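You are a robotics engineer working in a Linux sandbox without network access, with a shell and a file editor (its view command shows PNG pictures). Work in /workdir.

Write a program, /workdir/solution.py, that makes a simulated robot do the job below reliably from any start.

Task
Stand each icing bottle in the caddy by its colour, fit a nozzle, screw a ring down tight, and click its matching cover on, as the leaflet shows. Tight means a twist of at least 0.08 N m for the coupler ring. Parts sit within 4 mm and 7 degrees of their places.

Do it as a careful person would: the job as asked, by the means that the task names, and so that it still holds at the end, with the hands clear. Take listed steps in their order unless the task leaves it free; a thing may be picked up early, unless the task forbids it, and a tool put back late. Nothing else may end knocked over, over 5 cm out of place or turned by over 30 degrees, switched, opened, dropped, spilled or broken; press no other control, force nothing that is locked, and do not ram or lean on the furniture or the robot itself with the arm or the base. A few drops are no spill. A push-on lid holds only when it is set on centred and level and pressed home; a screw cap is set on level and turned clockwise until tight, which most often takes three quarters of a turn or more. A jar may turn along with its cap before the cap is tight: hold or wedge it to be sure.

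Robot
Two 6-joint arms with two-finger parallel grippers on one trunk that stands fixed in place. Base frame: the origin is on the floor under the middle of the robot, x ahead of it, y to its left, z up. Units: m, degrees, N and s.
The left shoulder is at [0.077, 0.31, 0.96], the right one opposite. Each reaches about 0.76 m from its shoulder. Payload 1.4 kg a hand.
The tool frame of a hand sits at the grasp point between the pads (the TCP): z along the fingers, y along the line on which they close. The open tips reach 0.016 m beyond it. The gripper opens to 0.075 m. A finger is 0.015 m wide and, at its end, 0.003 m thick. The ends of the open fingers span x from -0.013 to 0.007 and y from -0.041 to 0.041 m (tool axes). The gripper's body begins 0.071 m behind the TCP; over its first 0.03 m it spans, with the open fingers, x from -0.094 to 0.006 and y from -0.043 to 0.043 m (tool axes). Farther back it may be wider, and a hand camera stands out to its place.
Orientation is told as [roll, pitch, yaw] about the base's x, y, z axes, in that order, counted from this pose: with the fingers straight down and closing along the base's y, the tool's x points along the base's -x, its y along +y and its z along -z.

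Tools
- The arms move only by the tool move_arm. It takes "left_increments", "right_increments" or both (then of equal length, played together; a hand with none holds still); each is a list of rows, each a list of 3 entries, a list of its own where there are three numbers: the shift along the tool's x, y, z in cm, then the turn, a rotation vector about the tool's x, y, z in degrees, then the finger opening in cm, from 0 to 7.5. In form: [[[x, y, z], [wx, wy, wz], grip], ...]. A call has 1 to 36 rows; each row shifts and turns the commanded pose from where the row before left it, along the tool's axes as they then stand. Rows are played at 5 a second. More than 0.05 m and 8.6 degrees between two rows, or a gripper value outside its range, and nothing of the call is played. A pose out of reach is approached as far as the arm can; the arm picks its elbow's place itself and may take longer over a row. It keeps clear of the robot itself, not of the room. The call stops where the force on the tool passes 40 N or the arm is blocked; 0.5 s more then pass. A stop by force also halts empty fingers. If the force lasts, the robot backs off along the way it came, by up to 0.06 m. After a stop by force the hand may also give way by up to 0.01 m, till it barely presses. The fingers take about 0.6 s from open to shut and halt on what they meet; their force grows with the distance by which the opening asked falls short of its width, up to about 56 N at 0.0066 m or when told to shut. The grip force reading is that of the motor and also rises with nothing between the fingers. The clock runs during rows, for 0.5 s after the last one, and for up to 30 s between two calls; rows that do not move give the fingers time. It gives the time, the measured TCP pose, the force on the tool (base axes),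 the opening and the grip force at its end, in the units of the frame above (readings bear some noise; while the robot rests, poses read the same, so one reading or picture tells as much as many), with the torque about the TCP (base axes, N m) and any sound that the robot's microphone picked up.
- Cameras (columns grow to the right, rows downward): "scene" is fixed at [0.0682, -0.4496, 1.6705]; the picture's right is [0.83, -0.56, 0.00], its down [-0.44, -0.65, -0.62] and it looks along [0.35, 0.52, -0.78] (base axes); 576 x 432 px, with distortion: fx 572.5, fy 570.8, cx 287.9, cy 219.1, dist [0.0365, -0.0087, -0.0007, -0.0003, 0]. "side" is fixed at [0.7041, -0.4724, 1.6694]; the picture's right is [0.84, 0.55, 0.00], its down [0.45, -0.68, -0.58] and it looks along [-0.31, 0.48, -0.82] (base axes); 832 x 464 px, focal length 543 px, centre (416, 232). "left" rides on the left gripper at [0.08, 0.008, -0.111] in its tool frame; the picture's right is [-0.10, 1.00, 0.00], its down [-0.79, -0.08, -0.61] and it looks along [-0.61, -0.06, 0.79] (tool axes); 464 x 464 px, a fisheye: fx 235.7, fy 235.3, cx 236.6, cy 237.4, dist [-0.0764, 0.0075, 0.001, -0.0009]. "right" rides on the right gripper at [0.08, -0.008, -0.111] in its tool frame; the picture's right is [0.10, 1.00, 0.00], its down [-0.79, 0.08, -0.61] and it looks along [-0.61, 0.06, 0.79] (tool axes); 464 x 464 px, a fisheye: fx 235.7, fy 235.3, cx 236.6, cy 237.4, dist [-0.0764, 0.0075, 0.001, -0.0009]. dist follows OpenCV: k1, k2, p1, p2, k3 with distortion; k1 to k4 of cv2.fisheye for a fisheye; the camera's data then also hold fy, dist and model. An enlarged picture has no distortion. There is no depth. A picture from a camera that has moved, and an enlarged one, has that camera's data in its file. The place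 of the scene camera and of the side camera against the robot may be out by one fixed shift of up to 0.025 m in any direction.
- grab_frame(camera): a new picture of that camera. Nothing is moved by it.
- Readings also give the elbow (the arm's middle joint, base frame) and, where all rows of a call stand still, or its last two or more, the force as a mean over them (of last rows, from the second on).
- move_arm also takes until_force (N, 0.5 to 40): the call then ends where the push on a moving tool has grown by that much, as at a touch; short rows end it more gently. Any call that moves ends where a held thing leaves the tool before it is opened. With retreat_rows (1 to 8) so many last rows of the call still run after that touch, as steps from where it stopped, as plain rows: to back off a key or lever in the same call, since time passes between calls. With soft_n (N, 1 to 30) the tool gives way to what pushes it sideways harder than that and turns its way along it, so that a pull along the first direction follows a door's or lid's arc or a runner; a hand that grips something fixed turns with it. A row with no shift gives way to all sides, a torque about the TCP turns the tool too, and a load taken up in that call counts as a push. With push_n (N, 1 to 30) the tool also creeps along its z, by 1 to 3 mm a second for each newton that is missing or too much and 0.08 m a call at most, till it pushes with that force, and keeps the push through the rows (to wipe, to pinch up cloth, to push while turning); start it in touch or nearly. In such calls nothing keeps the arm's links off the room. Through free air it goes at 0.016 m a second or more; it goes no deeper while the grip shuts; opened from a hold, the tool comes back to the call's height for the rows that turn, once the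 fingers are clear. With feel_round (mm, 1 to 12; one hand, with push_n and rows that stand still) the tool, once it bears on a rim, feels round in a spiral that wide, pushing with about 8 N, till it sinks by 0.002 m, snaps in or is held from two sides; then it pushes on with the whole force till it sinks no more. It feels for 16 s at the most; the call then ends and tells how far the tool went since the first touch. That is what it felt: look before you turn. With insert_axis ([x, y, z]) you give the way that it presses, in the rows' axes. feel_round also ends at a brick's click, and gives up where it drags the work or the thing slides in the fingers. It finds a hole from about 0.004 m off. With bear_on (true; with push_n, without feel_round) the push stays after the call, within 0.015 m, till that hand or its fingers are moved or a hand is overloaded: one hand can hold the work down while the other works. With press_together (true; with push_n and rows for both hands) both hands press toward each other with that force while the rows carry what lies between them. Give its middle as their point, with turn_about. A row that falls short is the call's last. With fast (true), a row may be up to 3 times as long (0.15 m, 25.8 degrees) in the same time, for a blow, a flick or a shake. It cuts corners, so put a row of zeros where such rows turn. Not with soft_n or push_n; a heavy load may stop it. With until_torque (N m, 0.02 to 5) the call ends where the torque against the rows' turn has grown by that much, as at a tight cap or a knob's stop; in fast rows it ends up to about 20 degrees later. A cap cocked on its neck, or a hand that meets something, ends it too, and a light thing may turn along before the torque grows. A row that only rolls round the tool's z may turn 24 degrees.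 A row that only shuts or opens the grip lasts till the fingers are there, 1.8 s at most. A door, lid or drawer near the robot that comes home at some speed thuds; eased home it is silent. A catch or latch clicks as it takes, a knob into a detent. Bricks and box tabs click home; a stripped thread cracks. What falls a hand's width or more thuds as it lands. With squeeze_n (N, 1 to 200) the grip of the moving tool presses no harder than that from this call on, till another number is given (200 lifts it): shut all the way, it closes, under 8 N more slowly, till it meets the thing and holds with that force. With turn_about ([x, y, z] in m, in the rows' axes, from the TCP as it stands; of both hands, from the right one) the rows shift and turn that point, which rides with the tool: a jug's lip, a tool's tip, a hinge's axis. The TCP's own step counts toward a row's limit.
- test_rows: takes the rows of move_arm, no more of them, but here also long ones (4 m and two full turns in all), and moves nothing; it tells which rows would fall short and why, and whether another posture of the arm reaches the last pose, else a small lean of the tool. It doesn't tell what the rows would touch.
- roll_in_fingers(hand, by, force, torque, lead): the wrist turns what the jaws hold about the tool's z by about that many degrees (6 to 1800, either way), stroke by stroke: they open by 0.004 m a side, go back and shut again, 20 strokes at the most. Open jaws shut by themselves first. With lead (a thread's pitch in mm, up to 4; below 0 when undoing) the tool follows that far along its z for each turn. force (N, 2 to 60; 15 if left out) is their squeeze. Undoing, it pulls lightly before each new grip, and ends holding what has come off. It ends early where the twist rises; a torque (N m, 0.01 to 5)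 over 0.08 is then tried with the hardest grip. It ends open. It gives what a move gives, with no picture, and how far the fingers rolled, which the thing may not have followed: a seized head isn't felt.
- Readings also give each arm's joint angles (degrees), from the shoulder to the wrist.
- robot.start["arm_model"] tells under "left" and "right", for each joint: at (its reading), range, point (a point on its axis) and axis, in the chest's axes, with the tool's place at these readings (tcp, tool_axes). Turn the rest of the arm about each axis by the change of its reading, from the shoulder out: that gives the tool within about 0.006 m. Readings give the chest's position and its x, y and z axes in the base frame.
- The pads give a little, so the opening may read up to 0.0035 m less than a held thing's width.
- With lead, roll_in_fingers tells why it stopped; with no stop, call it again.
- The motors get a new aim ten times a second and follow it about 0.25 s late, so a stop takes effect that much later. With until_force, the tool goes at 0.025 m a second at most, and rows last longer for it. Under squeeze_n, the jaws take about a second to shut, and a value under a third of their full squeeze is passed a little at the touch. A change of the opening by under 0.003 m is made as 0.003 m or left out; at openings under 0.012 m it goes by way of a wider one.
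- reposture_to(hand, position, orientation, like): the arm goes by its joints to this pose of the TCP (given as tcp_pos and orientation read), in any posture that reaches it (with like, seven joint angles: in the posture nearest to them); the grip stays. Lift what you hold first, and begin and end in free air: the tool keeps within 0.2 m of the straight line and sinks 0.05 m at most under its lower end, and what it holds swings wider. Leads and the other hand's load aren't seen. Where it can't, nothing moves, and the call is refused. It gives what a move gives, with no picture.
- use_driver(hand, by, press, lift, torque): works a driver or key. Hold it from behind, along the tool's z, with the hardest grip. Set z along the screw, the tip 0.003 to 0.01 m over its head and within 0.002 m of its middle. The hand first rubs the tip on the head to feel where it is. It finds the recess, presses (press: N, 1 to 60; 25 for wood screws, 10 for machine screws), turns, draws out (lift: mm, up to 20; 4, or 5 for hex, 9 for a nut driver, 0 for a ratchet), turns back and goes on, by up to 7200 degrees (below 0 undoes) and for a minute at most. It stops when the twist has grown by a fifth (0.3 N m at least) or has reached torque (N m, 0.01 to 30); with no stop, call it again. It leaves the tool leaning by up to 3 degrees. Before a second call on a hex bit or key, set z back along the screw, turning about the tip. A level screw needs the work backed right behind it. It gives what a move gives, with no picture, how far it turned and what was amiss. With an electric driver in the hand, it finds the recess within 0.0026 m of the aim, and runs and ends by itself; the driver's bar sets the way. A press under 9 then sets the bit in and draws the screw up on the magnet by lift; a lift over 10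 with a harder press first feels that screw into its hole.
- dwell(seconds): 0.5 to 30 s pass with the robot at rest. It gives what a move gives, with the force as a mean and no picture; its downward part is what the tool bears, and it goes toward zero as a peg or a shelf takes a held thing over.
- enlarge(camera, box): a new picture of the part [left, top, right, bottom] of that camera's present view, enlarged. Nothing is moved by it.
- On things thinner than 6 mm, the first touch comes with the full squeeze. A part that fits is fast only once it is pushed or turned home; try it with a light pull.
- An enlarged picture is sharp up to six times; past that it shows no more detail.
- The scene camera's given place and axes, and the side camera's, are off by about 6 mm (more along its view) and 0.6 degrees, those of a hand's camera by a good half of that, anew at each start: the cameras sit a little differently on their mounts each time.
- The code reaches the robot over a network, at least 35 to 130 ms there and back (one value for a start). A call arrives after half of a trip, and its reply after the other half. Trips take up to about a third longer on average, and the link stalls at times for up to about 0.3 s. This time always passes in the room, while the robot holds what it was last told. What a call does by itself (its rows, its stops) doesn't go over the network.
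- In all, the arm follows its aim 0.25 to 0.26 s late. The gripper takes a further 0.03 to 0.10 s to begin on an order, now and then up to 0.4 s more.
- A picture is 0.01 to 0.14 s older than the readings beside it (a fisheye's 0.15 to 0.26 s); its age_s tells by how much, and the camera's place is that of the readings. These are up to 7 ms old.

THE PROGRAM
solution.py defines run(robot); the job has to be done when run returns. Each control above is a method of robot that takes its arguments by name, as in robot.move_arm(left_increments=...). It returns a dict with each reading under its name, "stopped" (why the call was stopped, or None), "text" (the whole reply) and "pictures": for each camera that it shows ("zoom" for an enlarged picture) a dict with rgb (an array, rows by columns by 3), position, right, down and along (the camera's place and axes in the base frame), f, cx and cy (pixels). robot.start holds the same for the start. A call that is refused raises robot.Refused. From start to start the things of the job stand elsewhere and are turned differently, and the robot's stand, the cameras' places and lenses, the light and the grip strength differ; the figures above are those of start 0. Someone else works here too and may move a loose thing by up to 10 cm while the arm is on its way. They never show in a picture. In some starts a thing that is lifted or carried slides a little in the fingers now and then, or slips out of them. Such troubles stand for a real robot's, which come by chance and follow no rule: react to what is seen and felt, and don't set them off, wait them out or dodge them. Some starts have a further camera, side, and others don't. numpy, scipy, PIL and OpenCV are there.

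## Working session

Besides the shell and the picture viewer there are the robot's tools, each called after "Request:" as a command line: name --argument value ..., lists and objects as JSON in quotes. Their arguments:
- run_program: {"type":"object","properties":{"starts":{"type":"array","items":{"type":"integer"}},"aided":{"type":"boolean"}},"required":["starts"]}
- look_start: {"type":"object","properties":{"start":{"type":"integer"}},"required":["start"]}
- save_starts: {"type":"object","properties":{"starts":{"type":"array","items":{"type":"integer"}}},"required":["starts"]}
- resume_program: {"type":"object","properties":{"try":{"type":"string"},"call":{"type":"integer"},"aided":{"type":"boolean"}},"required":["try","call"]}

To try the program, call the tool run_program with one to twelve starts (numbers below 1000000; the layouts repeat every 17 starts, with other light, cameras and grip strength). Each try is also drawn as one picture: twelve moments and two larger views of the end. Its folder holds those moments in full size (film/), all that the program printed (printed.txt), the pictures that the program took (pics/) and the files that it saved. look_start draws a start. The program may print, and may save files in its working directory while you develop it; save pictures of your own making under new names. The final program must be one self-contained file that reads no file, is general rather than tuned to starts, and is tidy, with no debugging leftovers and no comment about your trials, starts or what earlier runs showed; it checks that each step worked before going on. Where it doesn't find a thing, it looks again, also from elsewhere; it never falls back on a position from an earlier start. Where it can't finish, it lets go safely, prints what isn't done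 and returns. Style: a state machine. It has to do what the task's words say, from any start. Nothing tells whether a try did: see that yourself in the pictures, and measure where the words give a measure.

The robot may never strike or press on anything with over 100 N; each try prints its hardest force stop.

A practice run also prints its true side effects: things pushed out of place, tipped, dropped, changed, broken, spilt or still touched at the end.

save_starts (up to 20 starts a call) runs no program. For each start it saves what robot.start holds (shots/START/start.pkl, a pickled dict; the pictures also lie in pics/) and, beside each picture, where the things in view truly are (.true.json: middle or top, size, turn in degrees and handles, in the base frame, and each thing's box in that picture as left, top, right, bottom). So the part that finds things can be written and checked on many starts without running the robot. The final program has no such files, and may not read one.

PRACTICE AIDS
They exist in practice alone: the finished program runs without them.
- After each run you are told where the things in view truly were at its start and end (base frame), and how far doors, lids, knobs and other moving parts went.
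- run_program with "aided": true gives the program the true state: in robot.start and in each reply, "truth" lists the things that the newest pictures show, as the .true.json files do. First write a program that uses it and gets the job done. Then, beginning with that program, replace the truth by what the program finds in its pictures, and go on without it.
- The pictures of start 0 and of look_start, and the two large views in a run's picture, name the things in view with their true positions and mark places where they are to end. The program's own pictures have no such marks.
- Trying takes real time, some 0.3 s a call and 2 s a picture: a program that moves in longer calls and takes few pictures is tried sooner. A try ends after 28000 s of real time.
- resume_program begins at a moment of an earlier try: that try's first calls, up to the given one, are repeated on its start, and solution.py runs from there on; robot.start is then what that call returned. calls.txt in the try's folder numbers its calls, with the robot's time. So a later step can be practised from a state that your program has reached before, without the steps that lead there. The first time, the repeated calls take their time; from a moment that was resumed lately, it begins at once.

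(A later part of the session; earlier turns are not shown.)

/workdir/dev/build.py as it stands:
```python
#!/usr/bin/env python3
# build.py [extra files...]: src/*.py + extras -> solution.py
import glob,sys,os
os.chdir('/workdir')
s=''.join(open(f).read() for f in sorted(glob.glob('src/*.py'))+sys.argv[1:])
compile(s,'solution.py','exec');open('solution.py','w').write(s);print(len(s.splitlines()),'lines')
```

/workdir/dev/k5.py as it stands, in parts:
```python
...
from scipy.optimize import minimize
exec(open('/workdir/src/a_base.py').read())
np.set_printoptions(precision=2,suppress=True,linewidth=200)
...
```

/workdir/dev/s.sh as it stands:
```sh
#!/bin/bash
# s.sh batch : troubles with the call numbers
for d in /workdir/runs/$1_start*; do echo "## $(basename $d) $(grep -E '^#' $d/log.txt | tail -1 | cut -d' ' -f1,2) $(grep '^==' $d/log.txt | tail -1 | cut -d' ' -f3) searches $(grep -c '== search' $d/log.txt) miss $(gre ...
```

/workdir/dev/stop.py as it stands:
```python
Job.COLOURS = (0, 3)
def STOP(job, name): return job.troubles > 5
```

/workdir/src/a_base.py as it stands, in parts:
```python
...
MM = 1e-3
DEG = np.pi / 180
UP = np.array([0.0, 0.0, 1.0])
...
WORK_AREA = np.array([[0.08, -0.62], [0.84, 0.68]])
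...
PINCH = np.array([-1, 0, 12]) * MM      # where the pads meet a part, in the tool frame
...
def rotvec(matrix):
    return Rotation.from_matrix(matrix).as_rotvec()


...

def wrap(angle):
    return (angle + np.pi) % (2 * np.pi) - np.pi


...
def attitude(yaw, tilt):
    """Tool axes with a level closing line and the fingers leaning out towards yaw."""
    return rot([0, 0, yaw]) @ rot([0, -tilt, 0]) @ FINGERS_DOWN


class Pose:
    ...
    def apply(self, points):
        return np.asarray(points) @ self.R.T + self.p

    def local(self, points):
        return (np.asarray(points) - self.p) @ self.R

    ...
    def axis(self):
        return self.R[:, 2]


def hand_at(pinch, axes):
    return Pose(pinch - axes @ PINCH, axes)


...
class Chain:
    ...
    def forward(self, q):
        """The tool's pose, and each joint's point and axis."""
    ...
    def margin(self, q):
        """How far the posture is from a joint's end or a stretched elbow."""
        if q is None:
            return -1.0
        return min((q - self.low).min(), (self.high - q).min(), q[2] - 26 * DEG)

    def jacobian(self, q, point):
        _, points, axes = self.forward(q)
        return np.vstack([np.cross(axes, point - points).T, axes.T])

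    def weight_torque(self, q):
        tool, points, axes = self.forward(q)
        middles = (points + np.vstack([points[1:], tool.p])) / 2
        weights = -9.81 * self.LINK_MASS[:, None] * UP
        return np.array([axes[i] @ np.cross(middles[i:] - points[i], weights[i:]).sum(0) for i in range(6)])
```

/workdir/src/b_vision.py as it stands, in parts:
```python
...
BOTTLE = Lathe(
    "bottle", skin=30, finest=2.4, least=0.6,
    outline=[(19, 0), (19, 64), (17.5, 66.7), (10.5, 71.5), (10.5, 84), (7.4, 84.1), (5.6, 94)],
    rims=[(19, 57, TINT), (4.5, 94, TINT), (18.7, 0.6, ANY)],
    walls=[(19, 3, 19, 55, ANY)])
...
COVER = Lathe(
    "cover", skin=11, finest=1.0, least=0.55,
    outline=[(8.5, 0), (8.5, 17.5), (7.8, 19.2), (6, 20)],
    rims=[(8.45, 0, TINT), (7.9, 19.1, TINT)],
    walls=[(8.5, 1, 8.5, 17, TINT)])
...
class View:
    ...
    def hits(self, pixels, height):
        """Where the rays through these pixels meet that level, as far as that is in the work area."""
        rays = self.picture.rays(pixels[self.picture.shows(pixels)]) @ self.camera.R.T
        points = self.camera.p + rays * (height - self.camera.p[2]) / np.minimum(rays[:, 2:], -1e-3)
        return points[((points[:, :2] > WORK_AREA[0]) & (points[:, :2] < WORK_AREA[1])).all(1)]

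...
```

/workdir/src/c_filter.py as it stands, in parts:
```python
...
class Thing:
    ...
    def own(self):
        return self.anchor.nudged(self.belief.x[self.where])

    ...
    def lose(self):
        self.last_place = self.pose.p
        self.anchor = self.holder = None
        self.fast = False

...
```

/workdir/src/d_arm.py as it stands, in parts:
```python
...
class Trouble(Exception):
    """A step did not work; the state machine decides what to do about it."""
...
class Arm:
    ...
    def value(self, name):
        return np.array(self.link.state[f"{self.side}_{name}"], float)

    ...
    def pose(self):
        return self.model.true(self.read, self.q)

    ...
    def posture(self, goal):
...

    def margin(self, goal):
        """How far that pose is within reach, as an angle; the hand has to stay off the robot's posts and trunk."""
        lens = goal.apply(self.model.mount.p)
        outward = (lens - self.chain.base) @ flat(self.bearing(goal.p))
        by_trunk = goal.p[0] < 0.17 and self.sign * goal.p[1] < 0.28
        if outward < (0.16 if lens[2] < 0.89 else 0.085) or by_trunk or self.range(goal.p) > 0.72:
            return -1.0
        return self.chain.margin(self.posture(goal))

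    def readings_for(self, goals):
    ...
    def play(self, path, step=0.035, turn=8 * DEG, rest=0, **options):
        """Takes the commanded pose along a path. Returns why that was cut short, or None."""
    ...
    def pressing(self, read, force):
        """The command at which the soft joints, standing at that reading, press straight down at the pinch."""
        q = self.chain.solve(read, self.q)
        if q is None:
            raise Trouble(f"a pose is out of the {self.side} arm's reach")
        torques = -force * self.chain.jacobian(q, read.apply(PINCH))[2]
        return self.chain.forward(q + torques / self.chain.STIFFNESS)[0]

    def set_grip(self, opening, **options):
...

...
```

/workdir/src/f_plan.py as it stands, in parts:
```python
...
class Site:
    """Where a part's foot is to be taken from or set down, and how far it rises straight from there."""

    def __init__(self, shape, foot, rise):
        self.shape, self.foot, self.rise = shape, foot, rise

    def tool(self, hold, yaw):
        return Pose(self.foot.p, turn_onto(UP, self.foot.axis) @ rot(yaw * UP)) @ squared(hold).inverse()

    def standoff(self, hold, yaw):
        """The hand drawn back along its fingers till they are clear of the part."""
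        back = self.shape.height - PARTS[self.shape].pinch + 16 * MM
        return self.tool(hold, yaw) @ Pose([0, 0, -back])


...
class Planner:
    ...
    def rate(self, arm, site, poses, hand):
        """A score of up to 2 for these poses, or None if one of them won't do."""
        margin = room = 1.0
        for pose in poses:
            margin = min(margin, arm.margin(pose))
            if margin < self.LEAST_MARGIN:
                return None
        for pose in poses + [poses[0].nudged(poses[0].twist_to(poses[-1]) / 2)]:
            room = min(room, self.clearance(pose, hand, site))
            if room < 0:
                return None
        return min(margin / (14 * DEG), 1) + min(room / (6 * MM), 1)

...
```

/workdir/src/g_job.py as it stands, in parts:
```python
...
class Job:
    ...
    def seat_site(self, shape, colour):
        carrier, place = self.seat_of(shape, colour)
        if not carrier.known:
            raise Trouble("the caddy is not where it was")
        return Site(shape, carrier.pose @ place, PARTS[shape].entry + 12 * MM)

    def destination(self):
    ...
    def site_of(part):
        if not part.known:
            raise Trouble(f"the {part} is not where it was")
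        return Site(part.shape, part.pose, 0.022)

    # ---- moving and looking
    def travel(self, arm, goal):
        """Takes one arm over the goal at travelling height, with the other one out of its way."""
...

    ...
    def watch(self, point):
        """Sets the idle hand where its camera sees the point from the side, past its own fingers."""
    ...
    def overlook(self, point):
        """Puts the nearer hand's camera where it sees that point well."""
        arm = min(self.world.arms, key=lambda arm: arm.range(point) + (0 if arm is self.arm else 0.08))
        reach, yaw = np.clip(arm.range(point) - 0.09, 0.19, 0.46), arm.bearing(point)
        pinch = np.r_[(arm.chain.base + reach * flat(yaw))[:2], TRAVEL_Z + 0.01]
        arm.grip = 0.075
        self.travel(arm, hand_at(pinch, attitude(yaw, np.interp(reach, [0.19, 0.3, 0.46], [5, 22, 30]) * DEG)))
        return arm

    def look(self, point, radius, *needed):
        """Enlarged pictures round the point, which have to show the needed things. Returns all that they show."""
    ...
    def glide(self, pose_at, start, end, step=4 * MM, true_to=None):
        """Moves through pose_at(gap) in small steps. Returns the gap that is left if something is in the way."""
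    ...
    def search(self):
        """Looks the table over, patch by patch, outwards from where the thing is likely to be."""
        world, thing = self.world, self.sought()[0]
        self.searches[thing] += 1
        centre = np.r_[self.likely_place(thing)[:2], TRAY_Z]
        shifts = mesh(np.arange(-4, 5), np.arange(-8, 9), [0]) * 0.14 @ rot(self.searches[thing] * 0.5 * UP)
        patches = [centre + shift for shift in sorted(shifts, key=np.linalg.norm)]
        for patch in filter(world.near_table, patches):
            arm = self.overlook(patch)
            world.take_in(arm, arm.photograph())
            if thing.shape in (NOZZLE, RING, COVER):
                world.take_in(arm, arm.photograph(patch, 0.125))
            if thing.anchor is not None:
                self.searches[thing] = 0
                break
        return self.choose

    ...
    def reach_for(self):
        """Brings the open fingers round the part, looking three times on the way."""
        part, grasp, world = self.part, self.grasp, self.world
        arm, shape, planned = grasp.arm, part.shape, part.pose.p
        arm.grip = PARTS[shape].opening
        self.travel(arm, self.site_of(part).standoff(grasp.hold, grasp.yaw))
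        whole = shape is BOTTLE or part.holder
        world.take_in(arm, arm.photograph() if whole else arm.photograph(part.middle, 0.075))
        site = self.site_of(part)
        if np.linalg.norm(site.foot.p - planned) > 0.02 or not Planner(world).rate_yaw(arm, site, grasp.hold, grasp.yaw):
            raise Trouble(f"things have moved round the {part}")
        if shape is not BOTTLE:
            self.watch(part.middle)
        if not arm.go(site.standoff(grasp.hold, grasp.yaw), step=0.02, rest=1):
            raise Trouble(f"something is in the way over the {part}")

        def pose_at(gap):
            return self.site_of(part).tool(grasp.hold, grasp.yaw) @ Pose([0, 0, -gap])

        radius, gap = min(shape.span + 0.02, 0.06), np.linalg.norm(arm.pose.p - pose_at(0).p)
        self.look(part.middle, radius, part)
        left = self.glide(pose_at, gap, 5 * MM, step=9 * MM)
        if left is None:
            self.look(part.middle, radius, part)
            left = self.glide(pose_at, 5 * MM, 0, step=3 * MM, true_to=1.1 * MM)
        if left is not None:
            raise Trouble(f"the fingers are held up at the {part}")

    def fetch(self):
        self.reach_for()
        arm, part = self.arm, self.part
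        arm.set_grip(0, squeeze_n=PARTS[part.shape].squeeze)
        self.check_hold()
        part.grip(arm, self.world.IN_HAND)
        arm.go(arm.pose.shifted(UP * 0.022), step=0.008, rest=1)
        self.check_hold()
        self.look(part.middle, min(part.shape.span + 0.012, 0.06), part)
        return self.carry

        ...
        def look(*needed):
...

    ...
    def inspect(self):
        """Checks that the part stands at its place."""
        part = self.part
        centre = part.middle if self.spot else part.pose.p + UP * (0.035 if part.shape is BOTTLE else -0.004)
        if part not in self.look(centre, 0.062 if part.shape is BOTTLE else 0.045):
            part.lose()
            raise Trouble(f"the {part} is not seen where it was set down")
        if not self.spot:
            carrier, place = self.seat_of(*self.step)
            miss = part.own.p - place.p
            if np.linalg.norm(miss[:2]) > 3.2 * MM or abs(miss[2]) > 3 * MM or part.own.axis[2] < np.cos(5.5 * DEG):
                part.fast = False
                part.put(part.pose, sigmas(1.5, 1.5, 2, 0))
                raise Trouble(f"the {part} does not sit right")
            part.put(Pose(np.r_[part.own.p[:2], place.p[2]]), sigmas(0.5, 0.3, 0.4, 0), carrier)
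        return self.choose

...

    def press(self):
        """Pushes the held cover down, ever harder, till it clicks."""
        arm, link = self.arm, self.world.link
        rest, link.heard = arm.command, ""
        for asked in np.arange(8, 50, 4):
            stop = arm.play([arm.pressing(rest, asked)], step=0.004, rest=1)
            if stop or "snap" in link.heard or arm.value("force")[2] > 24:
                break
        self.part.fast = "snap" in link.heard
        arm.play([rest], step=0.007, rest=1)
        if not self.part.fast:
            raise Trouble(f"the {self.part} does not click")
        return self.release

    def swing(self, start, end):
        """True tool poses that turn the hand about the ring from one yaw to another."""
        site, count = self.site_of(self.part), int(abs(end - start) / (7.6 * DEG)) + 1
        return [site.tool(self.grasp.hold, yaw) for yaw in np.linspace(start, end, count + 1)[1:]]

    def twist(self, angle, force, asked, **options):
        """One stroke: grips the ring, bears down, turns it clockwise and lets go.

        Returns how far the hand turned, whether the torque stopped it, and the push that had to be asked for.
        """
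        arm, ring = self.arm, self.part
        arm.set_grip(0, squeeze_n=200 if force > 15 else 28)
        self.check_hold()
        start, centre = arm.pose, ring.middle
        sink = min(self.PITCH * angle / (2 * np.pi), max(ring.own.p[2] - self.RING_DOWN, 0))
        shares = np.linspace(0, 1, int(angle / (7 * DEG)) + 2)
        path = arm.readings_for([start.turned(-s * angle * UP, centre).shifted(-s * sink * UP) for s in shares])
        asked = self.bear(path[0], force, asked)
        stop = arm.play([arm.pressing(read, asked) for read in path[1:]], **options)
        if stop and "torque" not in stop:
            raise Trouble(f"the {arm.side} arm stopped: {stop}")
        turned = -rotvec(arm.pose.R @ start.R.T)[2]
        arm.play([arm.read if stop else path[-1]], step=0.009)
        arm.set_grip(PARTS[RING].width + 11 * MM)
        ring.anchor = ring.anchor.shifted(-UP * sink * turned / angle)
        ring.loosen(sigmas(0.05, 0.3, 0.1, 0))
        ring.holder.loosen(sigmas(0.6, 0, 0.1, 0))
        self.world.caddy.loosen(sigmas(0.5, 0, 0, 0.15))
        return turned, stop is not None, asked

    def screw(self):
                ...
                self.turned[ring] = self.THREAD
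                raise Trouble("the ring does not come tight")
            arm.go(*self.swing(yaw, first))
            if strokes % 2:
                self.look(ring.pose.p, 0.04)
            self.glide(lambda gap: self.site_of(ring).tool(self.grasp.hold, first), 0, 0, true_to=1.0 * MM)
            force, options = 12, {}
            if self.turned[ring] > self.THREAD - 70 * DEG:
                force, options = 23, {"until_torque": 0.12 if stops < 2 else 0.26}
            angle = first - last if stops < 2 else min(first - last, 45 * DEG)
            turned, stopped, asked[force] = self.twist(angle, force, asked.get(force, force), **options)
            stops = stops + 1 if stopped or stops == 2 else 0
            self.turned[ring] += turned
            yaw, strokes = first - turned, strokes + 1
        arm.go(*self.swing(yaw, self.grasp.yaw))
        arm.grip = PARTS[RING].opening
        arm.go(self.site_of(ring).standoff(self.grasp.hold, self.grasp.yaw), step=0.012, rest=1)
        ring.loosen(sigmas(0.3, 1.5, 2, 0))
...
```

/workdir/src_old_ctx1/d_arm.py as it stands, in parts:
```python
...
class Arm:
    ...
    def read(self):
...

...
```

```bash
cd /workdir && python3 - <<'E'
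import sys;sys.path.insert(0,'dev');from r import *
sub('a_base.py','''    def weight_torque(self, q):
''','''    def pressing(self, q, force):
        """The angles to ask for, so that the soft joints stand at q and press straight down at the pinch."""
        return q - force * self.jacobian(q, self.forward(q)[0].apply(PINCH))[2] / self.STIFFNESS

    def weight_torque(self, q):
''')
sub('d_arm.py','''        torques = -force * self.chain.jacobian(q, read.apply(PINCH))[2]
        return self.chain.forward(q + torques / self.chain.STIFFNESS)[0]
''','''        return self.chain.forward(self.chain.pressing(q, force))[0]
''','''"""The command at which the soft joints, standing at that reading, press straight down at the pinch."""''','''"""The command at which the hand, standing at that reading, presses straight down."""''',
'def margin(self, goal):','def margin(self, goal, push=0):',
'''        return self.chain.margin(self.posture(goal))
''','''        q = self.posture(goal)
        if q is None:
            return -1.0
        return min(self.chain.margin(q), self.chain.margin(self.chain.pressing(q, push)) + 2 * DEG if push else 1.0)
''')
sub('a_base.py','''        if q is None:
            return -1.0
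        return min((q - self.low)''','''        return min((q - self.low)''')
sub('f_plan.py','''    """Where a part's foot is to be taken from or set down, and how far it rises straight from there."""

    def __init__(self, shape, foot, rise):
        self.shape, self.foot, self.rise = shape, foot, rise
''','''    """Where a part's foot is taken from or set down, how far it rises straight from there and the push it takes."""

    def __init__(self, shape, foot, rise, push=0):
        self.shape, self.foot, self.rise, self.push = shape, foot, rise, push
''','''            margin = min(margin, arm.margin(pose))
''','''            margin = min(margin, arm.margin(pose, site.push if pose is poses[0] else 0))
''')
sub('g_job.py','''PARTS[shape].entry + 12 * MM)
''','''PARTS[shape].entry + 12 * MM, 30 if shape is COVER else 0)
''','''        return Site(part.shape, part.pose, 0.022)
''','''        return Site(part.shape, part.pose, 0.022, 24 if part.holder else 0)
''')
sub('g_job.py','''        patches = [centre + shift for shift in sorted(shifts, key=np.linalg.norm)]
''','''        patches = [centre + shift for shift in sorted(shifts, key=np.linalg.norm)]
        patches = [np.r_[max(patch[0], 0.27), patch[1:]] for patch in patches if in_work_area(patch)]
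''','''        arm.grip = 0.075
        self.travel(arm, hand_at(pinch, attitude(yaw, np.interp(reach''','''        pinch[0], arm.grip = max(pinch[0], 0.2), 0.075
        self.travel(arm, hand_at(pinch, attitude(yaw, np.interp(reach''',
'''        self.look(part.middle, radius, part)
        left = self.glide(pose_at, gap, 5 * MM, step=9 * MM)
''','''        if part not in self.look(part.middle, radius) and not part.holder:
            part.lose()
            raise Trouble(f"the {part} is not where it was")
        left = self.glide(pose_at, gap, 5 * MM, step=9 * MM)
''','''        arm, part = self.arm, self.part
        entry, needed = 0, [part]
''','''        arm, part = self.arm, self.part
        entry, needed, self.world.link.heard = 0, [part], ""
''','''        if part not in self.look(centre, 0.062 if part.shape is BOTTLE else 0.045):
            part.lose()
            raise Trouble(f"the {part} is not seen where it was set down")
''','''        radius = 0.062 if part.shape is BOTTLE else 0.045
        if part not in self.look(centre, radius):
            self.overlook(centre)
            self.watch(centre)
            if part not in self.look(centre, radius) and not part.fast:
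                part.lose()
                raise Trouble(f"the {part} is not seen where it was set down")
''','''            if np.linalg.norm(miss[:2]) > 3.2 * MM or abs(miss[2]) > 3 * MM or part.own.axis[2] < np.cos(5.5 * DEG):
                part.fast = False
''','''            askew = np.linalg.norm(miss[:2]) > 3.2 * MM or abs(miss[2]) > 3 * MM or part.own.axis[2] < np.cos(5.5 * DEG)
            if askew and not part.fast:
''')
sub('a_base.py','''def wrap(angle):''','''def in_work_area(points):
    return ((points[..., :2] > WORK_AREA[0]) & (points[..., :2] < WORK_AREA[1])).all(-1)


def wrap(angle):''')
sub('b_vision.py','points[((points[:, :2] > WORK_AREA[0]) & (points[:, :2] < WORK_AREA[1])).all(1)]','points[in_work_area(points)]')
cut('g_job.py','    def press(self):','    def swing(','''    def press(self):
        """Pushes the held cover down, ever harder and with a grip to match, till it clicks."""
        arm, link = self.arm, self.world.link
        rest, most = arm.command, min(29 + 4 * self.tries[self.step], 35)
        for asked in np.arange(6, 50, 3.5):
            force = arm.value("force")[2]
            if "snap" in link.heard or force > most:
                break
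            if force > 20:
                arm.set_grip(0, squeeze_n=force + 8)
            if arm.play([arm.pressing(rest, asked)], step=0.004, rest=1):
                break
        self.part.fast = "snap" in link.heard
        arm.play([rest], step=0.007, rest=1)
        if not self.part.fast:
            raise Trouble(f"the {self.part} does not click")
        return self.release

''')
sub('g_job.py','''        stop = arm.play([arm.pressing(read, asked) for read in path[1:]], **options)
        if stop and "torque" not in stop:
            raise Trouble(f"the {arm.side} arm stopped: {stop}")
        turned = -rotvec(arm.pose.R @ start.R.T)[2]
        arm.play([arm.read if stop else path[-1]], step=0.009)
''','''        flexed = asked * (arm.read.p - path[0].p)[2] / (arm.command.p - path[0].p)[2]
        stop = arm.play([arm.pressing(read, asked) for read in path[1:]], **options)
        if stop and "torque" not in stop:
            raise Trouble(f"the {arm.side} arm stopped: {stop}")
        turned, rest = -rotvec(arm.read.R @ path[0].R.T)[2], path[-1]
        if stop:
            # The stop has set the command to the reading of the hand as it lay flexed under the push.
            rest = path[0].turned(-turned * UP, path[0].apply(start.local(centre)))
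            arm.command = arm.pressing(rest, np.clip(flexed, 0, asked))
        arm.play([rest], step=0.009)
''','''                force, options = 23, {"until_torque": 0.12 if stops < 2 else 0.26}
''','''                force = 20 + 3 * int(np.clip((self.turned[ring] - self.THREAD) / (150 * DEG), 0, 2))
                options = {"until_torque": 0.12 if stops < 2 else 0.26}
''')
E
sed -n '/def twist/,/def recover/p' src/g_job.py; dev/w.sh 13 020 312 345 'see' | cut -c1-200; grep -E "^#(31[2-9]|32.|33.) " runs/020_start13/log.txt | grep -oE "^#[0-9]+|T \[[^]]*\]" | paste - - | tr '\n' ' '
```

```text
    def twist(self, angle, force, asked, **options):
        """One stroke: grips the ring, bears down, turns it clockwise and lets go.

        Returns how far the hand turned, whether the torque stopped it, and the push that had to be asked for.
        """
        arm, ring = self.arm, self.part
        arm.set_grip(0, squeeze_n=200 if force > 15 else 28)
        self.check_hold()
        start, centre = arm.pose, ring.middle
        sink = min(self.PITCH * angle / (2 * np.pi), max(ring.own.p[2] - self.RING_DOWN, 0))
        shares = np.linspace(0, 1, int(angle / (7 * DEG)) + 2)
        path = arm.readings_for([start.turned(-s * angle * UP, centre).shifted(-s * sink * UP) for s in shares])
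        asked = self.bear(path[0], force, asked)
        flexed = asked * (arm.read.p - path[0].p)[2] / (arm.command.p - path[0].p)[2]
        stop = arm.play([arm.pressing(read, asked) for read in path[1:]], **options)
        if stop and "torque" not in stop:
            raise Trouble(f"the {arm.side} arm stopped: {stop}")
        turned, rest = -rotvec(arm.read.R @ path[0].R.T)[2], path[-1]
        if stop:
            # The stop has set the command to the reading of the hand as it lay flexed under the push.
            rest = path[0].turned(-turned * UP, path[0].apply(start.local(centre)))
            arm.command = arm.pressing(rest, np.clip(flexed, 0, asked))
        arm.play([rest], step=0.009)
        arm.set_grip(PARTS[RING].width + 11 * MM)
        ring.anchor = ring.anchor.shifted(-UP * sink * turned / angle)
        ring.loosen(sigmas(0.05, 0.3, 0.1, 0))
        ring.holder.loosen(sigmas(0.6, 0, 0.1, 0))
        self.world.caddy.loosen(sigmas(0.5, 0, 0, 0.15))
        return turned, stop is not None, asked

    def screw(self):
        """Runs the ring down its thread, then turns it till it resists, bearing down so that the bottle stays."""
        ring = self.part
        self.grasp, first, last = Planner(self.world).stroke(self.site_of(ring))
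        if self.grasp is None or first - last < 14 * DEG:
            raise Trouble("no hand can turn the ring")
        self.reach_for()
        arm, yaw, asked, stops, strokes = self.arm, self.grasp.yaw, {}, 0, 0
        while stops < 3:
            if self.turned[ring] > 2.2 * self.THREAD:
                self.turned[ring] = self.THREAD
                raise Trouble("the ring does not come tight")
            arm.go(*self.swing(yaw, first))
            if strokes % 2:
                self.look(ring.pose.p, 0.04)
            self.glide(lambda gap: self.site_of(ring).tool(self.grasp.hold, first), 0, 0, true_to=1.0 * MM)
            force, options = 12, {}
            if self.turned[ring] > self.THREAD - 70 * DEG:
                force = 20 + 3 * int(np.clip((self.turned[ring] - self.THREAD) / (150 * DEG), 0, 2))
                options = {"until_torque": 0.12 if stops < 2 else 0.26}
            angle = first - last if stops < 2 else min(first - last, 45 * DEG)
            turned, stopped, asked[force] = self.twist(angle, force, asked.get(force, force), **options)
            stops = stops + 1 if stopped or stops == 2 else 0
            self.turned[ring] += turned
            yaw, strokes = first - turned, strokes + 1
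        arm.go(*self.swing(yaw, self.grasp.yaw))
        arm.grip = PARTS[RING].opening
        arm.go(self.site_of(ring).standoff(self.grasp.hold, self.grasp.yaw), step=0.012, rest=1)
        ring.loosen(sigmas(0.3, 1.5, 2, 0))
        self.look(ring.pose.p, 0.045, ring)
        if ring.own.p[2] > self.RING_DOWN + 2 * MM or ring.own.axis[2] < np.cos(5.5 * DEG):
            raise Trouble("the ring resists before it is down")
        ring.fast = True
        return self.choose

    # ---- states: trouble and the end

    def recover(self):
#312 l n1 [377.9,47.4,827.6] F [-0.2,0.2,-2.0] o 39.9 0.0 lag [-1.8,0.9,-3.4]
#313 l n1 [379.6,47.8,830.0] F [4.8,-3.5,-1.0] o 39.9 0.1 lag [-0.2,1.2,-1.0]
#314 l n1 [379.4,47.5,829.9] F [0.4,0.2,-1.3] o 39.9 0.0 lag [-0.4,0.9,-1.1]
#315 l n2 {squeeze_n: 200} [380.1,46.6,830.6] F [-3.2,2.7,0.2] o 28.1 50.4 lag [0.5,-0.4,0.1]
#316 l n5 [376.5,48.3,821.9] F [2.2,-1.1,27.1] o 28.1 51.5 lag [6.8,-8.1,15.2]
#317 l n18 {until_torque: 0.12} [378.8,45.2,827.5] F [3.5,-0.6,13.2] o 28.1 51.1 stopped in row 3 (left hand): the torque 
#318 l n1 [378.9,45.2,827.5] F [3.4,-1.8,12.9] o 28.1 51.0 lag [0.1,0.0,0.0]
#319 l n2 [379.5,45.1,829.4] F [-0.3,0.3,-0.3] o 39.9 0.1 lag [0.6,-0.1,2.0]
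#320 l n1 [376.9,48.4,824.7] F [0.6,0.3,0.5] o 39.9 0.1 lag [-2.9,1.7,-6.3]
#323 l n1 [378.1,48.5,825.8] F [4.2,-4.0,-1.1] o 39.9 0.1 lag [-1.2,2.8,-4.6]
#324 l n1 [378.0,46.5,827.8] F [4.9,-2.4,0.1] o 39.9 0.0 lag [-1.3,0.8,-2.4]
#325 l n1 [379.1,46.8,828.5] F [-0.2,1.1,-2.2] o 39.9 0.1 lag [-0.2,1.1,-1.7]
#326 l n2 {squeeze_n: 200} [379.2,46.3,828.7] F [-2.5,1.7,-0.1] o 28.1 51.3 lag [0.0,0.1,-0.7]
#327 l n6 [375.6,48.0,820.2] F [0.2,-0.2,26.1] o 27.7 51.3 lag [6.9,-8.4,15.4]
#328 l n7 {until_torque: 0.26} [373.1,47.5,820.3] F [-0.9,0.3,28.2] o 27.7 51.3 lag [4.2,-7.5,15.1]
#329 l n4 [376.6,44.8,828.4] F [0.3,-0.2,-0.6] o 27.7 51.1 lag [-2.5,-1.3,-0.2]
#330 l n2 [377.5,45.0,828.7] F [3.7,-2.6,-1.6] o 39.6 0.1 lag [-1.6,-1.1,0.1]
#331 l n3 [379.3,46.4,829.8] F [5.3,-4.3,-2.3] o 39.6 0.0 lag [0.1,0.7,-0.4]
#332 l n3 [377.3,47.3,852.7] F [3.1,-3.9,-1.8] o 43.6 0.0 lag [0.3,-0.4,-0.8]
== choose real588 (ring,pink) ring 
== fetch real588 (ring,blue) ring (right,tilt,16.0,yaw,-5.8,2.39) 
#335 l n20 [252.4,460.6,960.9] F [0.8,-0.5,-1.1] o 43.6 0.0 lag [2.6,0.8,0.3]
#336 r n7 [414.7,-335.2,912.0] F [-4.9,0.5,-1.3] o 43.6 0.2 lag [-1.1,1.4,-0.1]
#338 r n8 [415.6,-335.5,776.6] F [1.7,0.0,1.7] o 43.6 0.1 lag [-0.5,0.9,1.8]
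#340 r n2 [417.0,-336.0,769.5] F [-5.3,0.7,1.2] o 43.6 0.0 lag [-0.2,0.7,-0.5]
#341 r n2 [418.2,-336.8,764.0] F [-4.7,0.9,1.8] o 43.6 0.0 lag [-0.8,-0.1,0.5]
#342 r n2 [421.2,-337.2,756.9] F [-4.7,0.6,1.8] o 43.6 0.0 lag [0.1,-0.2,-0.1]
#344 r n1 [421.5,-336.9,754.5] F [-3.6,0.8,2.4] o 43.6 0.2 lag [-0.0,0.2,-0.1]
#345 r n1 [422.3,-337.1,752.1] F [-1.9,0.2,1.7] o 43.6 0.0 lag [-0.1,-0.1,-0.1]
#312	T [-0.05, -0.04, -0.03] #313	T [0.05, -0.03, -0.01] #314	T [0.01, 0.0, -0.04] #315	T [-0.03, -0.02, -0.03] #316	T [0.08, -0.25, 0.03] #317	T [0.14, -0.04, -0.11] #318	T [0.16, -0.1, -0.07] #319	T [0.0, 0.0, 0.01] #320	T [-0.08, 0.04, -0.05] #323	T [0.02, 0.0, -0.04] #324	T [0.01, 0.04, -0.04] #325	T [0.03, -0.03, 0.01] #326	T [0.03, -0.05, -0.01] #327	T [0.16, -0.19, -0.04] #328	T [0.09, -0.08, 0.28] #329	T [-0.04, 0.05, 0.06] #330	T [-0.03, 0.04, -0.02] #331	T [0.04, -0.04, 0.08] #332	T [-0.02, -0.03, 0.03] #335	T [0.11, 0.0, 0.02] #336	T [0.03, -0.03, 0.04] #338	T [0.0, 0.08, 0.05] 
```

```bash
cd /workdir && echo "def STOP(job, name): return job.troubles > 8" > dev/stop.py && python3 dev/build.py dev/debug.py dev/stop.py && python3 -c "
import os;os.environ['LOGTO']='/tmp/l.txt'
import solution"
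```

```text
2037 lines
```

Request:
run_program --starts '[104,105,106,107]' --aided true

```text
start 104: the program ran to its end; ended at 2072 s after 1575 calls; force stops 0; side effects: none; picture: runs/021_start104/film.png
truly, at the start (base frame, m): bottle caddy middle [0.542, 0.113, 0.754], turned -85.0 degrees; pink icing bottle middle [0.356, 0.444, 0.787], turned 150.0 degrees; piping nozzle middle [0.462, -0.129, 0.76], turned -72.0 degrees; yellow icing bottle middle [0.449, 0.282, 0.787], turned -168.0 degrees; piping nozzle middle [0.511, -0.114, 0.76], turned -72.0 degrees; green icing bottle middle [0.405, 0.204, 0.787], turned 80.0 degrees; piping nozzle middle [0.559, -0.098, 0.76], turned -72.0 degrees; blue icing bottle middle [0.453, 0.412, 0.787], turned 97.0 degrees; piping nozzle middle [0.608, -0.082, 0.76], turned -72.0 degrees; coupler ring middle [0.477, -0.177, 0.752], turned -72.0 degrees; pink nozzle cover middle [0.59, -0.193, 0.754], turned -72.0 degrees; coupler ring middle [0.526, -0.161, 0.752], turned -72.0 degrees; yellow nozzle cover middle [0.493, -0.224, 0.754], turned -72.0 degrees; coupler ring middle [0.575, -0.146, 0.752], turned -72.0 degrees; green nozzle cover middle [0.638, -0.178, 0.754], turned -72.0 degrees; coupler ring middle [0.623, -0.13, 0.752], turned -72.0 degrees
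truly, at the end (base frame, m): bottle caddy middle [0.542, 0.113, 0.754], turned -85.0 degrees; pink icing bottle middle [0.532, 0.212, 0.795], turned 48.0 degrees; piping nozzle middle [0.55, 0.014, 0.848], turned -110.0 degrees; yellow icing bottle middle [0.539, 0.146, 0.795], turned 177.0 degrees; piping nozzle middle [0.545, 0.08, 0.848], turned -92.0 degrees; green icing bottle middle [0.545, 0.08, 0.795], turned 24.0 degrees; piping nozzle middle [0.532, 0.211, 0.848], turned -106.0 degrees; blue icing bottle middle [0.55, 0.014, 0.795], turned -20.0 degrees; piping nozzle middle [0.594, 0.207, 0.747], turned 62.0 degrees; coupler ring middle [0.478, -0.177, 0.752], turned -72.0 degrees; pink nozzle cover middle [0.532, 0.211, 0.863], turned -8.0 degrees; coupler ring middle [0.532, 0.212, 0.83], turned 91.0 degrees; yellow nozzle cover middle [0.493, -0.224, 0.754], turned -72.0 degrees; coupler ring middle [0.55, 0.014, 0.83], turned 70.0 degrees; green nozzle cover middle [0.545, 0.08, 0.863], turned -46.0 degrees; coupler ring middle [0.545, 0.08, 0.83], turned 87.0 degrees
Not done: nozzle of the yellow stack, ring of the yellow stack, cover of the yellow stack

start 105: the program ran to its end; ended at 1594 s after 1150 calls; force stops 0; side effects: none; picture: runs/021_start105/film.png
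truly, at the start (base frame, m): bottle caddy middle [0.482, 0.063, 0.754], turned -75.0 degrees; pink icing bottle middle [0.329, 0.368, 0.787], turned -178.0 degrees; piping nozzle middle [0.372, -0.166, 0.76], turned -97.0 degrees; yellow icing bottle middle [0.378, 0.251, 0.787], turned -86.0 degrees; piping nozzle middle [0.423, -0.172, 0.76], turned -97.0 degrees; green icing bottle middle [0.392, 0.382, 0.787], turned 115.0 degrees; piping nozzle middle [0.473, -0.179, 0.76], turned -97.0 degrees; blue icing bottle middle [0.47, 0.249, 0.787], turned 79.0 degrees; piping nozzle middle [0.524, -0.185, 0.76], turned -97.0 degrees; coupler ring middle [0.366, -0.215, 0.752], turned -97.0 degrees; pink nozzle cover middle [0.461, -0.278, 0.754], turned -97.0 degrees; coupler ring middle [0.416, -0.222, 0.752], turned -97.0 degrees; yellow nozzle cover middle [0.359, -0.265, 0.754], turned -97.0 degrees; coupler ring middle [0.467, -0.228, 0.752], turned -97.0 degrees; green nozzle cover middle [0.511, -0.284, 0.754], turned -97.0 degrees; coupler ring middle [0.518, -0.235, 0.752], turned -97.0 degrees
truly, at the end (base frame, m): bottle caddy middle [0.483, 0.064, 0.754], turned -75.0 degrees; pink icing bottle middle [0.456, 0.158, 0.795], turned 79.0 degrees; piping nozzle middle [0.476, 0.095, 0.848], turned -120.0 degrees; yellow icing bottle middle [0.476, 0.095, 0.795], turned -156.0 degrees; piping nozzle middle [0.509, -0.03, 0.848], turned -140.0 degrees; green icing bottle middle [0.491, 0.033, 0.795], turned 20.0 degrees; piping nozzle middle [0.491, 0.033, 0.848], turned -110.0 degrees; blue icing bottle middle [0.509, -0.03, 0.795], turned -6.0 degrees; piping nozzle middle [0.457, 0.158, 0.848], turned -132.0 degrees; coupler ring middle [0.509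, -0.03, 0.83], turned 41.0 degrees; pink nozzle cover middle [0.457, 0.158, 0.863], turned -53.0 degrees; coupler ring middle [0.491, 0.033, 0.83], turned 59.0 degrees; yellow nozzle cover middle [0.476, 0.095, 0.863], turned -62.0 degrees; coupler ring middle [0.476, 0.095, 0.83], turned 65.0 degrees; green nozzle cover middle [0.491, 0.033, 0.863], turned -64.0 degrees; coupler ring middle [0.456, 0.158, 0.83], turned 50.0 degrees
All four bottles are fitted.

start 106: the program ran to its end; ended at 1592 s after 1179 calls; force stops 0; side effects: none; picture: runs/021_start106/film.png
truly, at the start (base frame, m): bottle caddy middle [0.513, -0.008, 0.754], turned -85.0 degrees; pink icing bottle middle [0.509, 0.334, 0.787], turned 8.0 degrees; piping nozzle middle [0.321, -0.206, 0.76], turned -92.0 degrees; yellow icing bottle middle [0.514, 0.191, 0.787], turned 64.0 degrees; piping nozzle middle [0.372, -0.207, 0.76], turned -92.0 degrees; green icing bottle middle [0.383, 0.212, 0.787], turned 92.0 degrees; piping nozzle middle [0.423, -0.209, 0.76], turned -92.0 degrees; blue icing bottle middle [0.535, 0.258, 0.787], turned 146.0 degrees; piping nozzle middle [0.474, -0.21, 0.76], turned -92.0 degrees; coupler ring middle [0.319, -0.256, 0.752], turned -92.0 degrees; pink nozzle cover middle [0.42, -0.309, 0.754], turned -92.0 degrees; coupler ring middle [0.37, -0.257, 0.752], turned -92.0 degrees; yellow nozzle cover middle [0.318, -0.306, 0.754], turned -92.0 degrees; coupler ring middle [0.421, -0.259, 0.752], turned -92.0 degrees; green nozzle cover middle [0.471, -0.31, 0.754], turned -92.0 degrees; coupler ring middle [0.472, -0.26, 0.752], turned -92.0 degrees
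truly, at the end (base frame, m): bottle caddy middle [0.514, -0.008, 0.754], turned -86.0 degrees; pink icing bottle middle [0.506, 0.09, 0.795], turned -76.0 degrees; piping nozzle middle [0.523, -0.107, 0.848], turned -133.0 degrees; yellow icing bottle middle [0.512, 0.025, 0.795], turned -3.0 degrees; piping nozzle middle [0.515, -0.042, 0.848], turned -122.0 degrees; green icing bottle middle [0.516, -0.042, 0.795], turned 13.0 degrees; piping nozzle middle [0.512, 0.025, 0.848], turned -115.0 degrees; blue icing bottle middle [0.523, -0.107, 0.795], turned 36.0 degrees; piping nozzle middle [0.506, 0.09, 0.848], turned -113.0 degrees; coupler ring middle [0.523, -0.107, 0.83], turned 13.0 degrees; pink nozzle cover middle [0.506, 0.09, 0.863], turned -49.0 degrees; coupler ring middle [0.516, -0.042, 0.83], turned 58.0 degrees; yellow nozzle cover middle [0.512, 0.025, 0.863], turned -56.0 degrees; coupler ring middle [0.512, 0.025, 0.83], turned 69.0 degrees; green nozzle cover middle [0.515, -0.042, 0.863], turned -61.0 degrees; coupler ring middle [0.506, 0.09, 0.83], turned 69.0 degrees
All four bottles are fitted.

start 107: the program ran to its end; ended at 1508 s after 1171 calls; force stops 0; side effects: none; picture: runs/021_start107/film.png
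truly, at the start (base frame, m): bottle caddy middle [0.527, 0.159, 0.754], turned -94.0 degrees; pink icing bottle middle [0.484, 0.457, 0.787], turned -160.0 degrees; piping nozzle middle [0.397, -0.031, 0.76], turned -97.0 degrees; yellow icing bottle middle [0.525, 0.378, 0.787], turned -109.0 degrees; piping nozzle middle [0.448, -0.037, 0.76], turned -97.0 degrees; green icing bottle middle [0.38, 0.138, 0.787], turned 165.0 degrees; piping nozzle middle [0.498, -0.043, 0.76], turned -97.0 degrees; blue icing bottle middle [0.694, 0.395, 0.787], turned -10.0 degrees; piping nozzle middle [0.549, -0.049, 0.76], turned -97.0 degrees; coupler ring middle [0.391, -0.081, 0.752], turned -97.0 degrees; pink nozzle cover middle [0.487, -0.142, 0.754], turned -97.0 degrees; coupler ring middle [0.442, -0.087, 0.752], turned -97.0 degrees; yellow nozzle cover middle [0.385, -0.13, 0.754], turned -97.0 degrees; coupler ring middle [0.493, -0.092, 0.752], turned -97.0 degrees; green nozzle cover middle [0.537, -0.148, 0.754], turned -97.0 degrees; coupler ring middle [0.543, -0.098, 0.752], turned -97.0 degrees
truly, at the end (base frame, m): bottle caddy middle [0.527, 0.159, 0.754], turned -94.0 degrees; pink icing bottle middle [0.534, 0.257, 0.795], turned 96.0 degrees; piping nozzle middle [0.53, 0.193, 0.848], turned -115.0 degrees; yellow icing bottle middle [0.529, 0.193, 0.795], turned -179.0 degrees; piping nozzle middle [0.521, 0.061, 0.848], turned -125.0 degrees; green icing bottle middle [0.525, 0.127, 0.795], turned 111.0 degrees; piping nozzle middle [0.525, 0.127, 0.848], turned -135.0 degrees; blue icing bottle middle [0.521, 0.061, 0.795], turned -66.0 degrees; piping nozzle middle [0.535, 0.256, 0.848], turned -141.0 degrees; coupler ring middle [0.521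, 0.061, 0.83], turned 58.0 degrees; pink nozzle cover middle [0.535, 0.256, 0.863], turned -55.0 degrees; coupler ring middle [0.525, 0.127, 0.83], turned 50.0 degrees; yellow nozzle cover middle [0.53, 0.193, 0.863], turned -56.0 degrees; coupler ring middle [0.529, 0.193, 0.83], turned 65.0 degrees; green nozzle cover middle [0.525, 0.127, 0.863], turned -73.0 degrees; coupler ring middle [0.534, 0.257, 0.83], turned 40.0 degrees
All four bottles are fitted.
```

```bash
cd /workdir; dev/s.sh 021; dev/ins.py 021 nozzle,cover
```

```text
## 021_start104 #1575 t2072.2 real2700 searches 5 miss 7
   #266  lower: the nozzle is held up 10 mm over its place
   #286  lower: the nozzle is held up 8 mm over its place
   #304  lower: the nozzle is held up 9 mm over its place
   #324  lower: the nozzle is held up 8 mm over its place
   #350  inspect: the nozzle is not seen where it was set down
   #901  choose: there is no way to bring a nozzle to its place
   #1259  lower: the ring is held up 3 mm over its place
   #1575  Not done: nozzle of the yellow stack, ring of the yellow stack, cover of the yellow stack
## 021_start105 #1150 t1594.1 real2328 searches 2 miss 3
   #220  fetch: the nozzle is not where it was
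   #1150  All four bottles are fitted.
## 021_start106 #1179 t1591.8 real2311 searches 2 miss 7
   #261  lower: the nozzle is held up 6 mm over its place
   #1179  All four bottles are fitted.
## 021_start107 #1171 t1508.5 real2233 searches 3 miss 3
   #230  fetch: the nozzle is not where it was
   #1171  All four bottles are fitted.
## 021_start104
#211 nozz pi l t36 o16.8 rad -2 lat -0 z +0 own .59.59 spot  
#254 nozz ye r t43 o16.8 rad -0 lat +1 z +2 own .60.63 spot .19.26h lower: the nozzle is held up 10 mm over its place
#272 nozz ye r t52 o16.8 rad -3 lat -2 z +1 own .54.57 spot .22m.44 lower: the nozzle is held up 8 mm over its place
#292 nozz ye r t54 o16.8 rad -1 lat -1 z +2 own .57.36 spot .52 lower: the nozzle is held up 9 mm over its place
#310 nozz ye r t52 o16.5 rad -2 lat -2 z +2 own .60.56 spot  lower: the nozzle is held up 8 mm over its place
#330 nozz ye r t54 o16.5 rad +1 lat -1 z +1 own .43.64 spot .41 inspect: the nozzle is not seen where it was set down
#844 nozz gr l t30 o17.0 rad -0 lat -1 z +0 own .70.74 spot .58.25 
#887 nozz bl l t30 o17.0 rad -1 lat -1 z +1 own .72.74 spot .54.58 
#1426 cove gr r t38 o16.3 rad +1 lat -1 z +0 own .65.61 spot .71.00 
#1472 cove bl r t32 o16.0  own .84.74 spot .00.00 
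#1553 cove pi l t16 o16.3 rad +0 lat +0 z +0 own .72.72 spot .00.93 
## 021_start105
#199 nozz pi r t37 o16.7 rad +1 lat -1 z -1 own .57.59 spot .21.26 
#251 nozz gr r t23 o16.7 rad +0 lat -1 z +0 own .78.44 spot .21.23 
#296 nozz bl r t15 o16.7 rad -1 lat +1 z -1 own .76.76 spot .28.54 
#338 nozz ye l t23 o16.4 rad +0 lat +0 z +1 own .73.71 spot .22.68 
#989 cove pi r t37 o16.1 rad -0 lat -1 z +0 own .70.71 spot .87.67 
#1036 cove ye l t38 o16.1 rad -0 lat +1 z +0 own .67.68 spot .56.32m 
#1080 cove gr r t27 o16.1 rad -1 lat -1 z +0 own .83.84 spot .90.95 
#1126 cove bl r t24 o16.1  own .82.82 spot .00.80 
## 021_start106
#208 nozz pi r t30 o16.3 rad +0 lat -1 z +0 own .14.59 spot .28m.49 
#250 nozz ye r t23 o16.3 rad -1 lat -1 z +0 own .73.73 spot .27.21m lower: the nozzle is held up 6 mm over its place
#267 nozz ye r t24 o16.3 rad +1 lat -1 z +0 own .66.68 spot .44.18 
#308 nozz gr r t15 o16.3 rad +1 lat -0 z +1 own .24.74 spot .30.36h 
#349 nozz bl l t38 o16.8 rad +0 lat +0 z +0 own .60.62 spot .25m.59 
#1015 cove pi r t32 o16.3 rad +1 lat -1 z +0 own .74.78 spot .89 
#1061 cove ye l t43 o16.3 rad +1 lat +1 z +0 own .71.69 spot .39.36 
#1107 cove gr r t24 o16.3 rad +1 lat -2 z -1 own .79.78 spot .88.69 
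#1151 cove bl r t17 o16.3  own .83.85 spot .00.91 
## 021_start107
#209 nozz pi l t24 o17.0 rad -1 lat -1 z +1 own .71.72 spot .53.57 
#261 nozz gr l t23 o17.0 rad +0 lat +0 z +0 own .77.82 spot .47.49 
#302 nozz bl l t14 o17.0 rad +0 lat +0 z +0 own .80.68 spot .57.59 
#343 nozz ye l t14 o16.6 rad +0 lat -1 z -1 own .83.77 spot .48.48 
#1000 cove pi l t31 o15.8 rad +1 lat -1 z +0 own .81.82 spot .00.00 
#1053 cove ye l t16 o15.8 rad +1 lat +0 z +0 own .79.79 spot .93.00 
#1100 cove gr l t42 o16.2 rad +0 lat -1 z +0 own .73.76 spot .87.94 
#1148 cove bl l t25 o16.2  own .77.74 spot .86.94 
```

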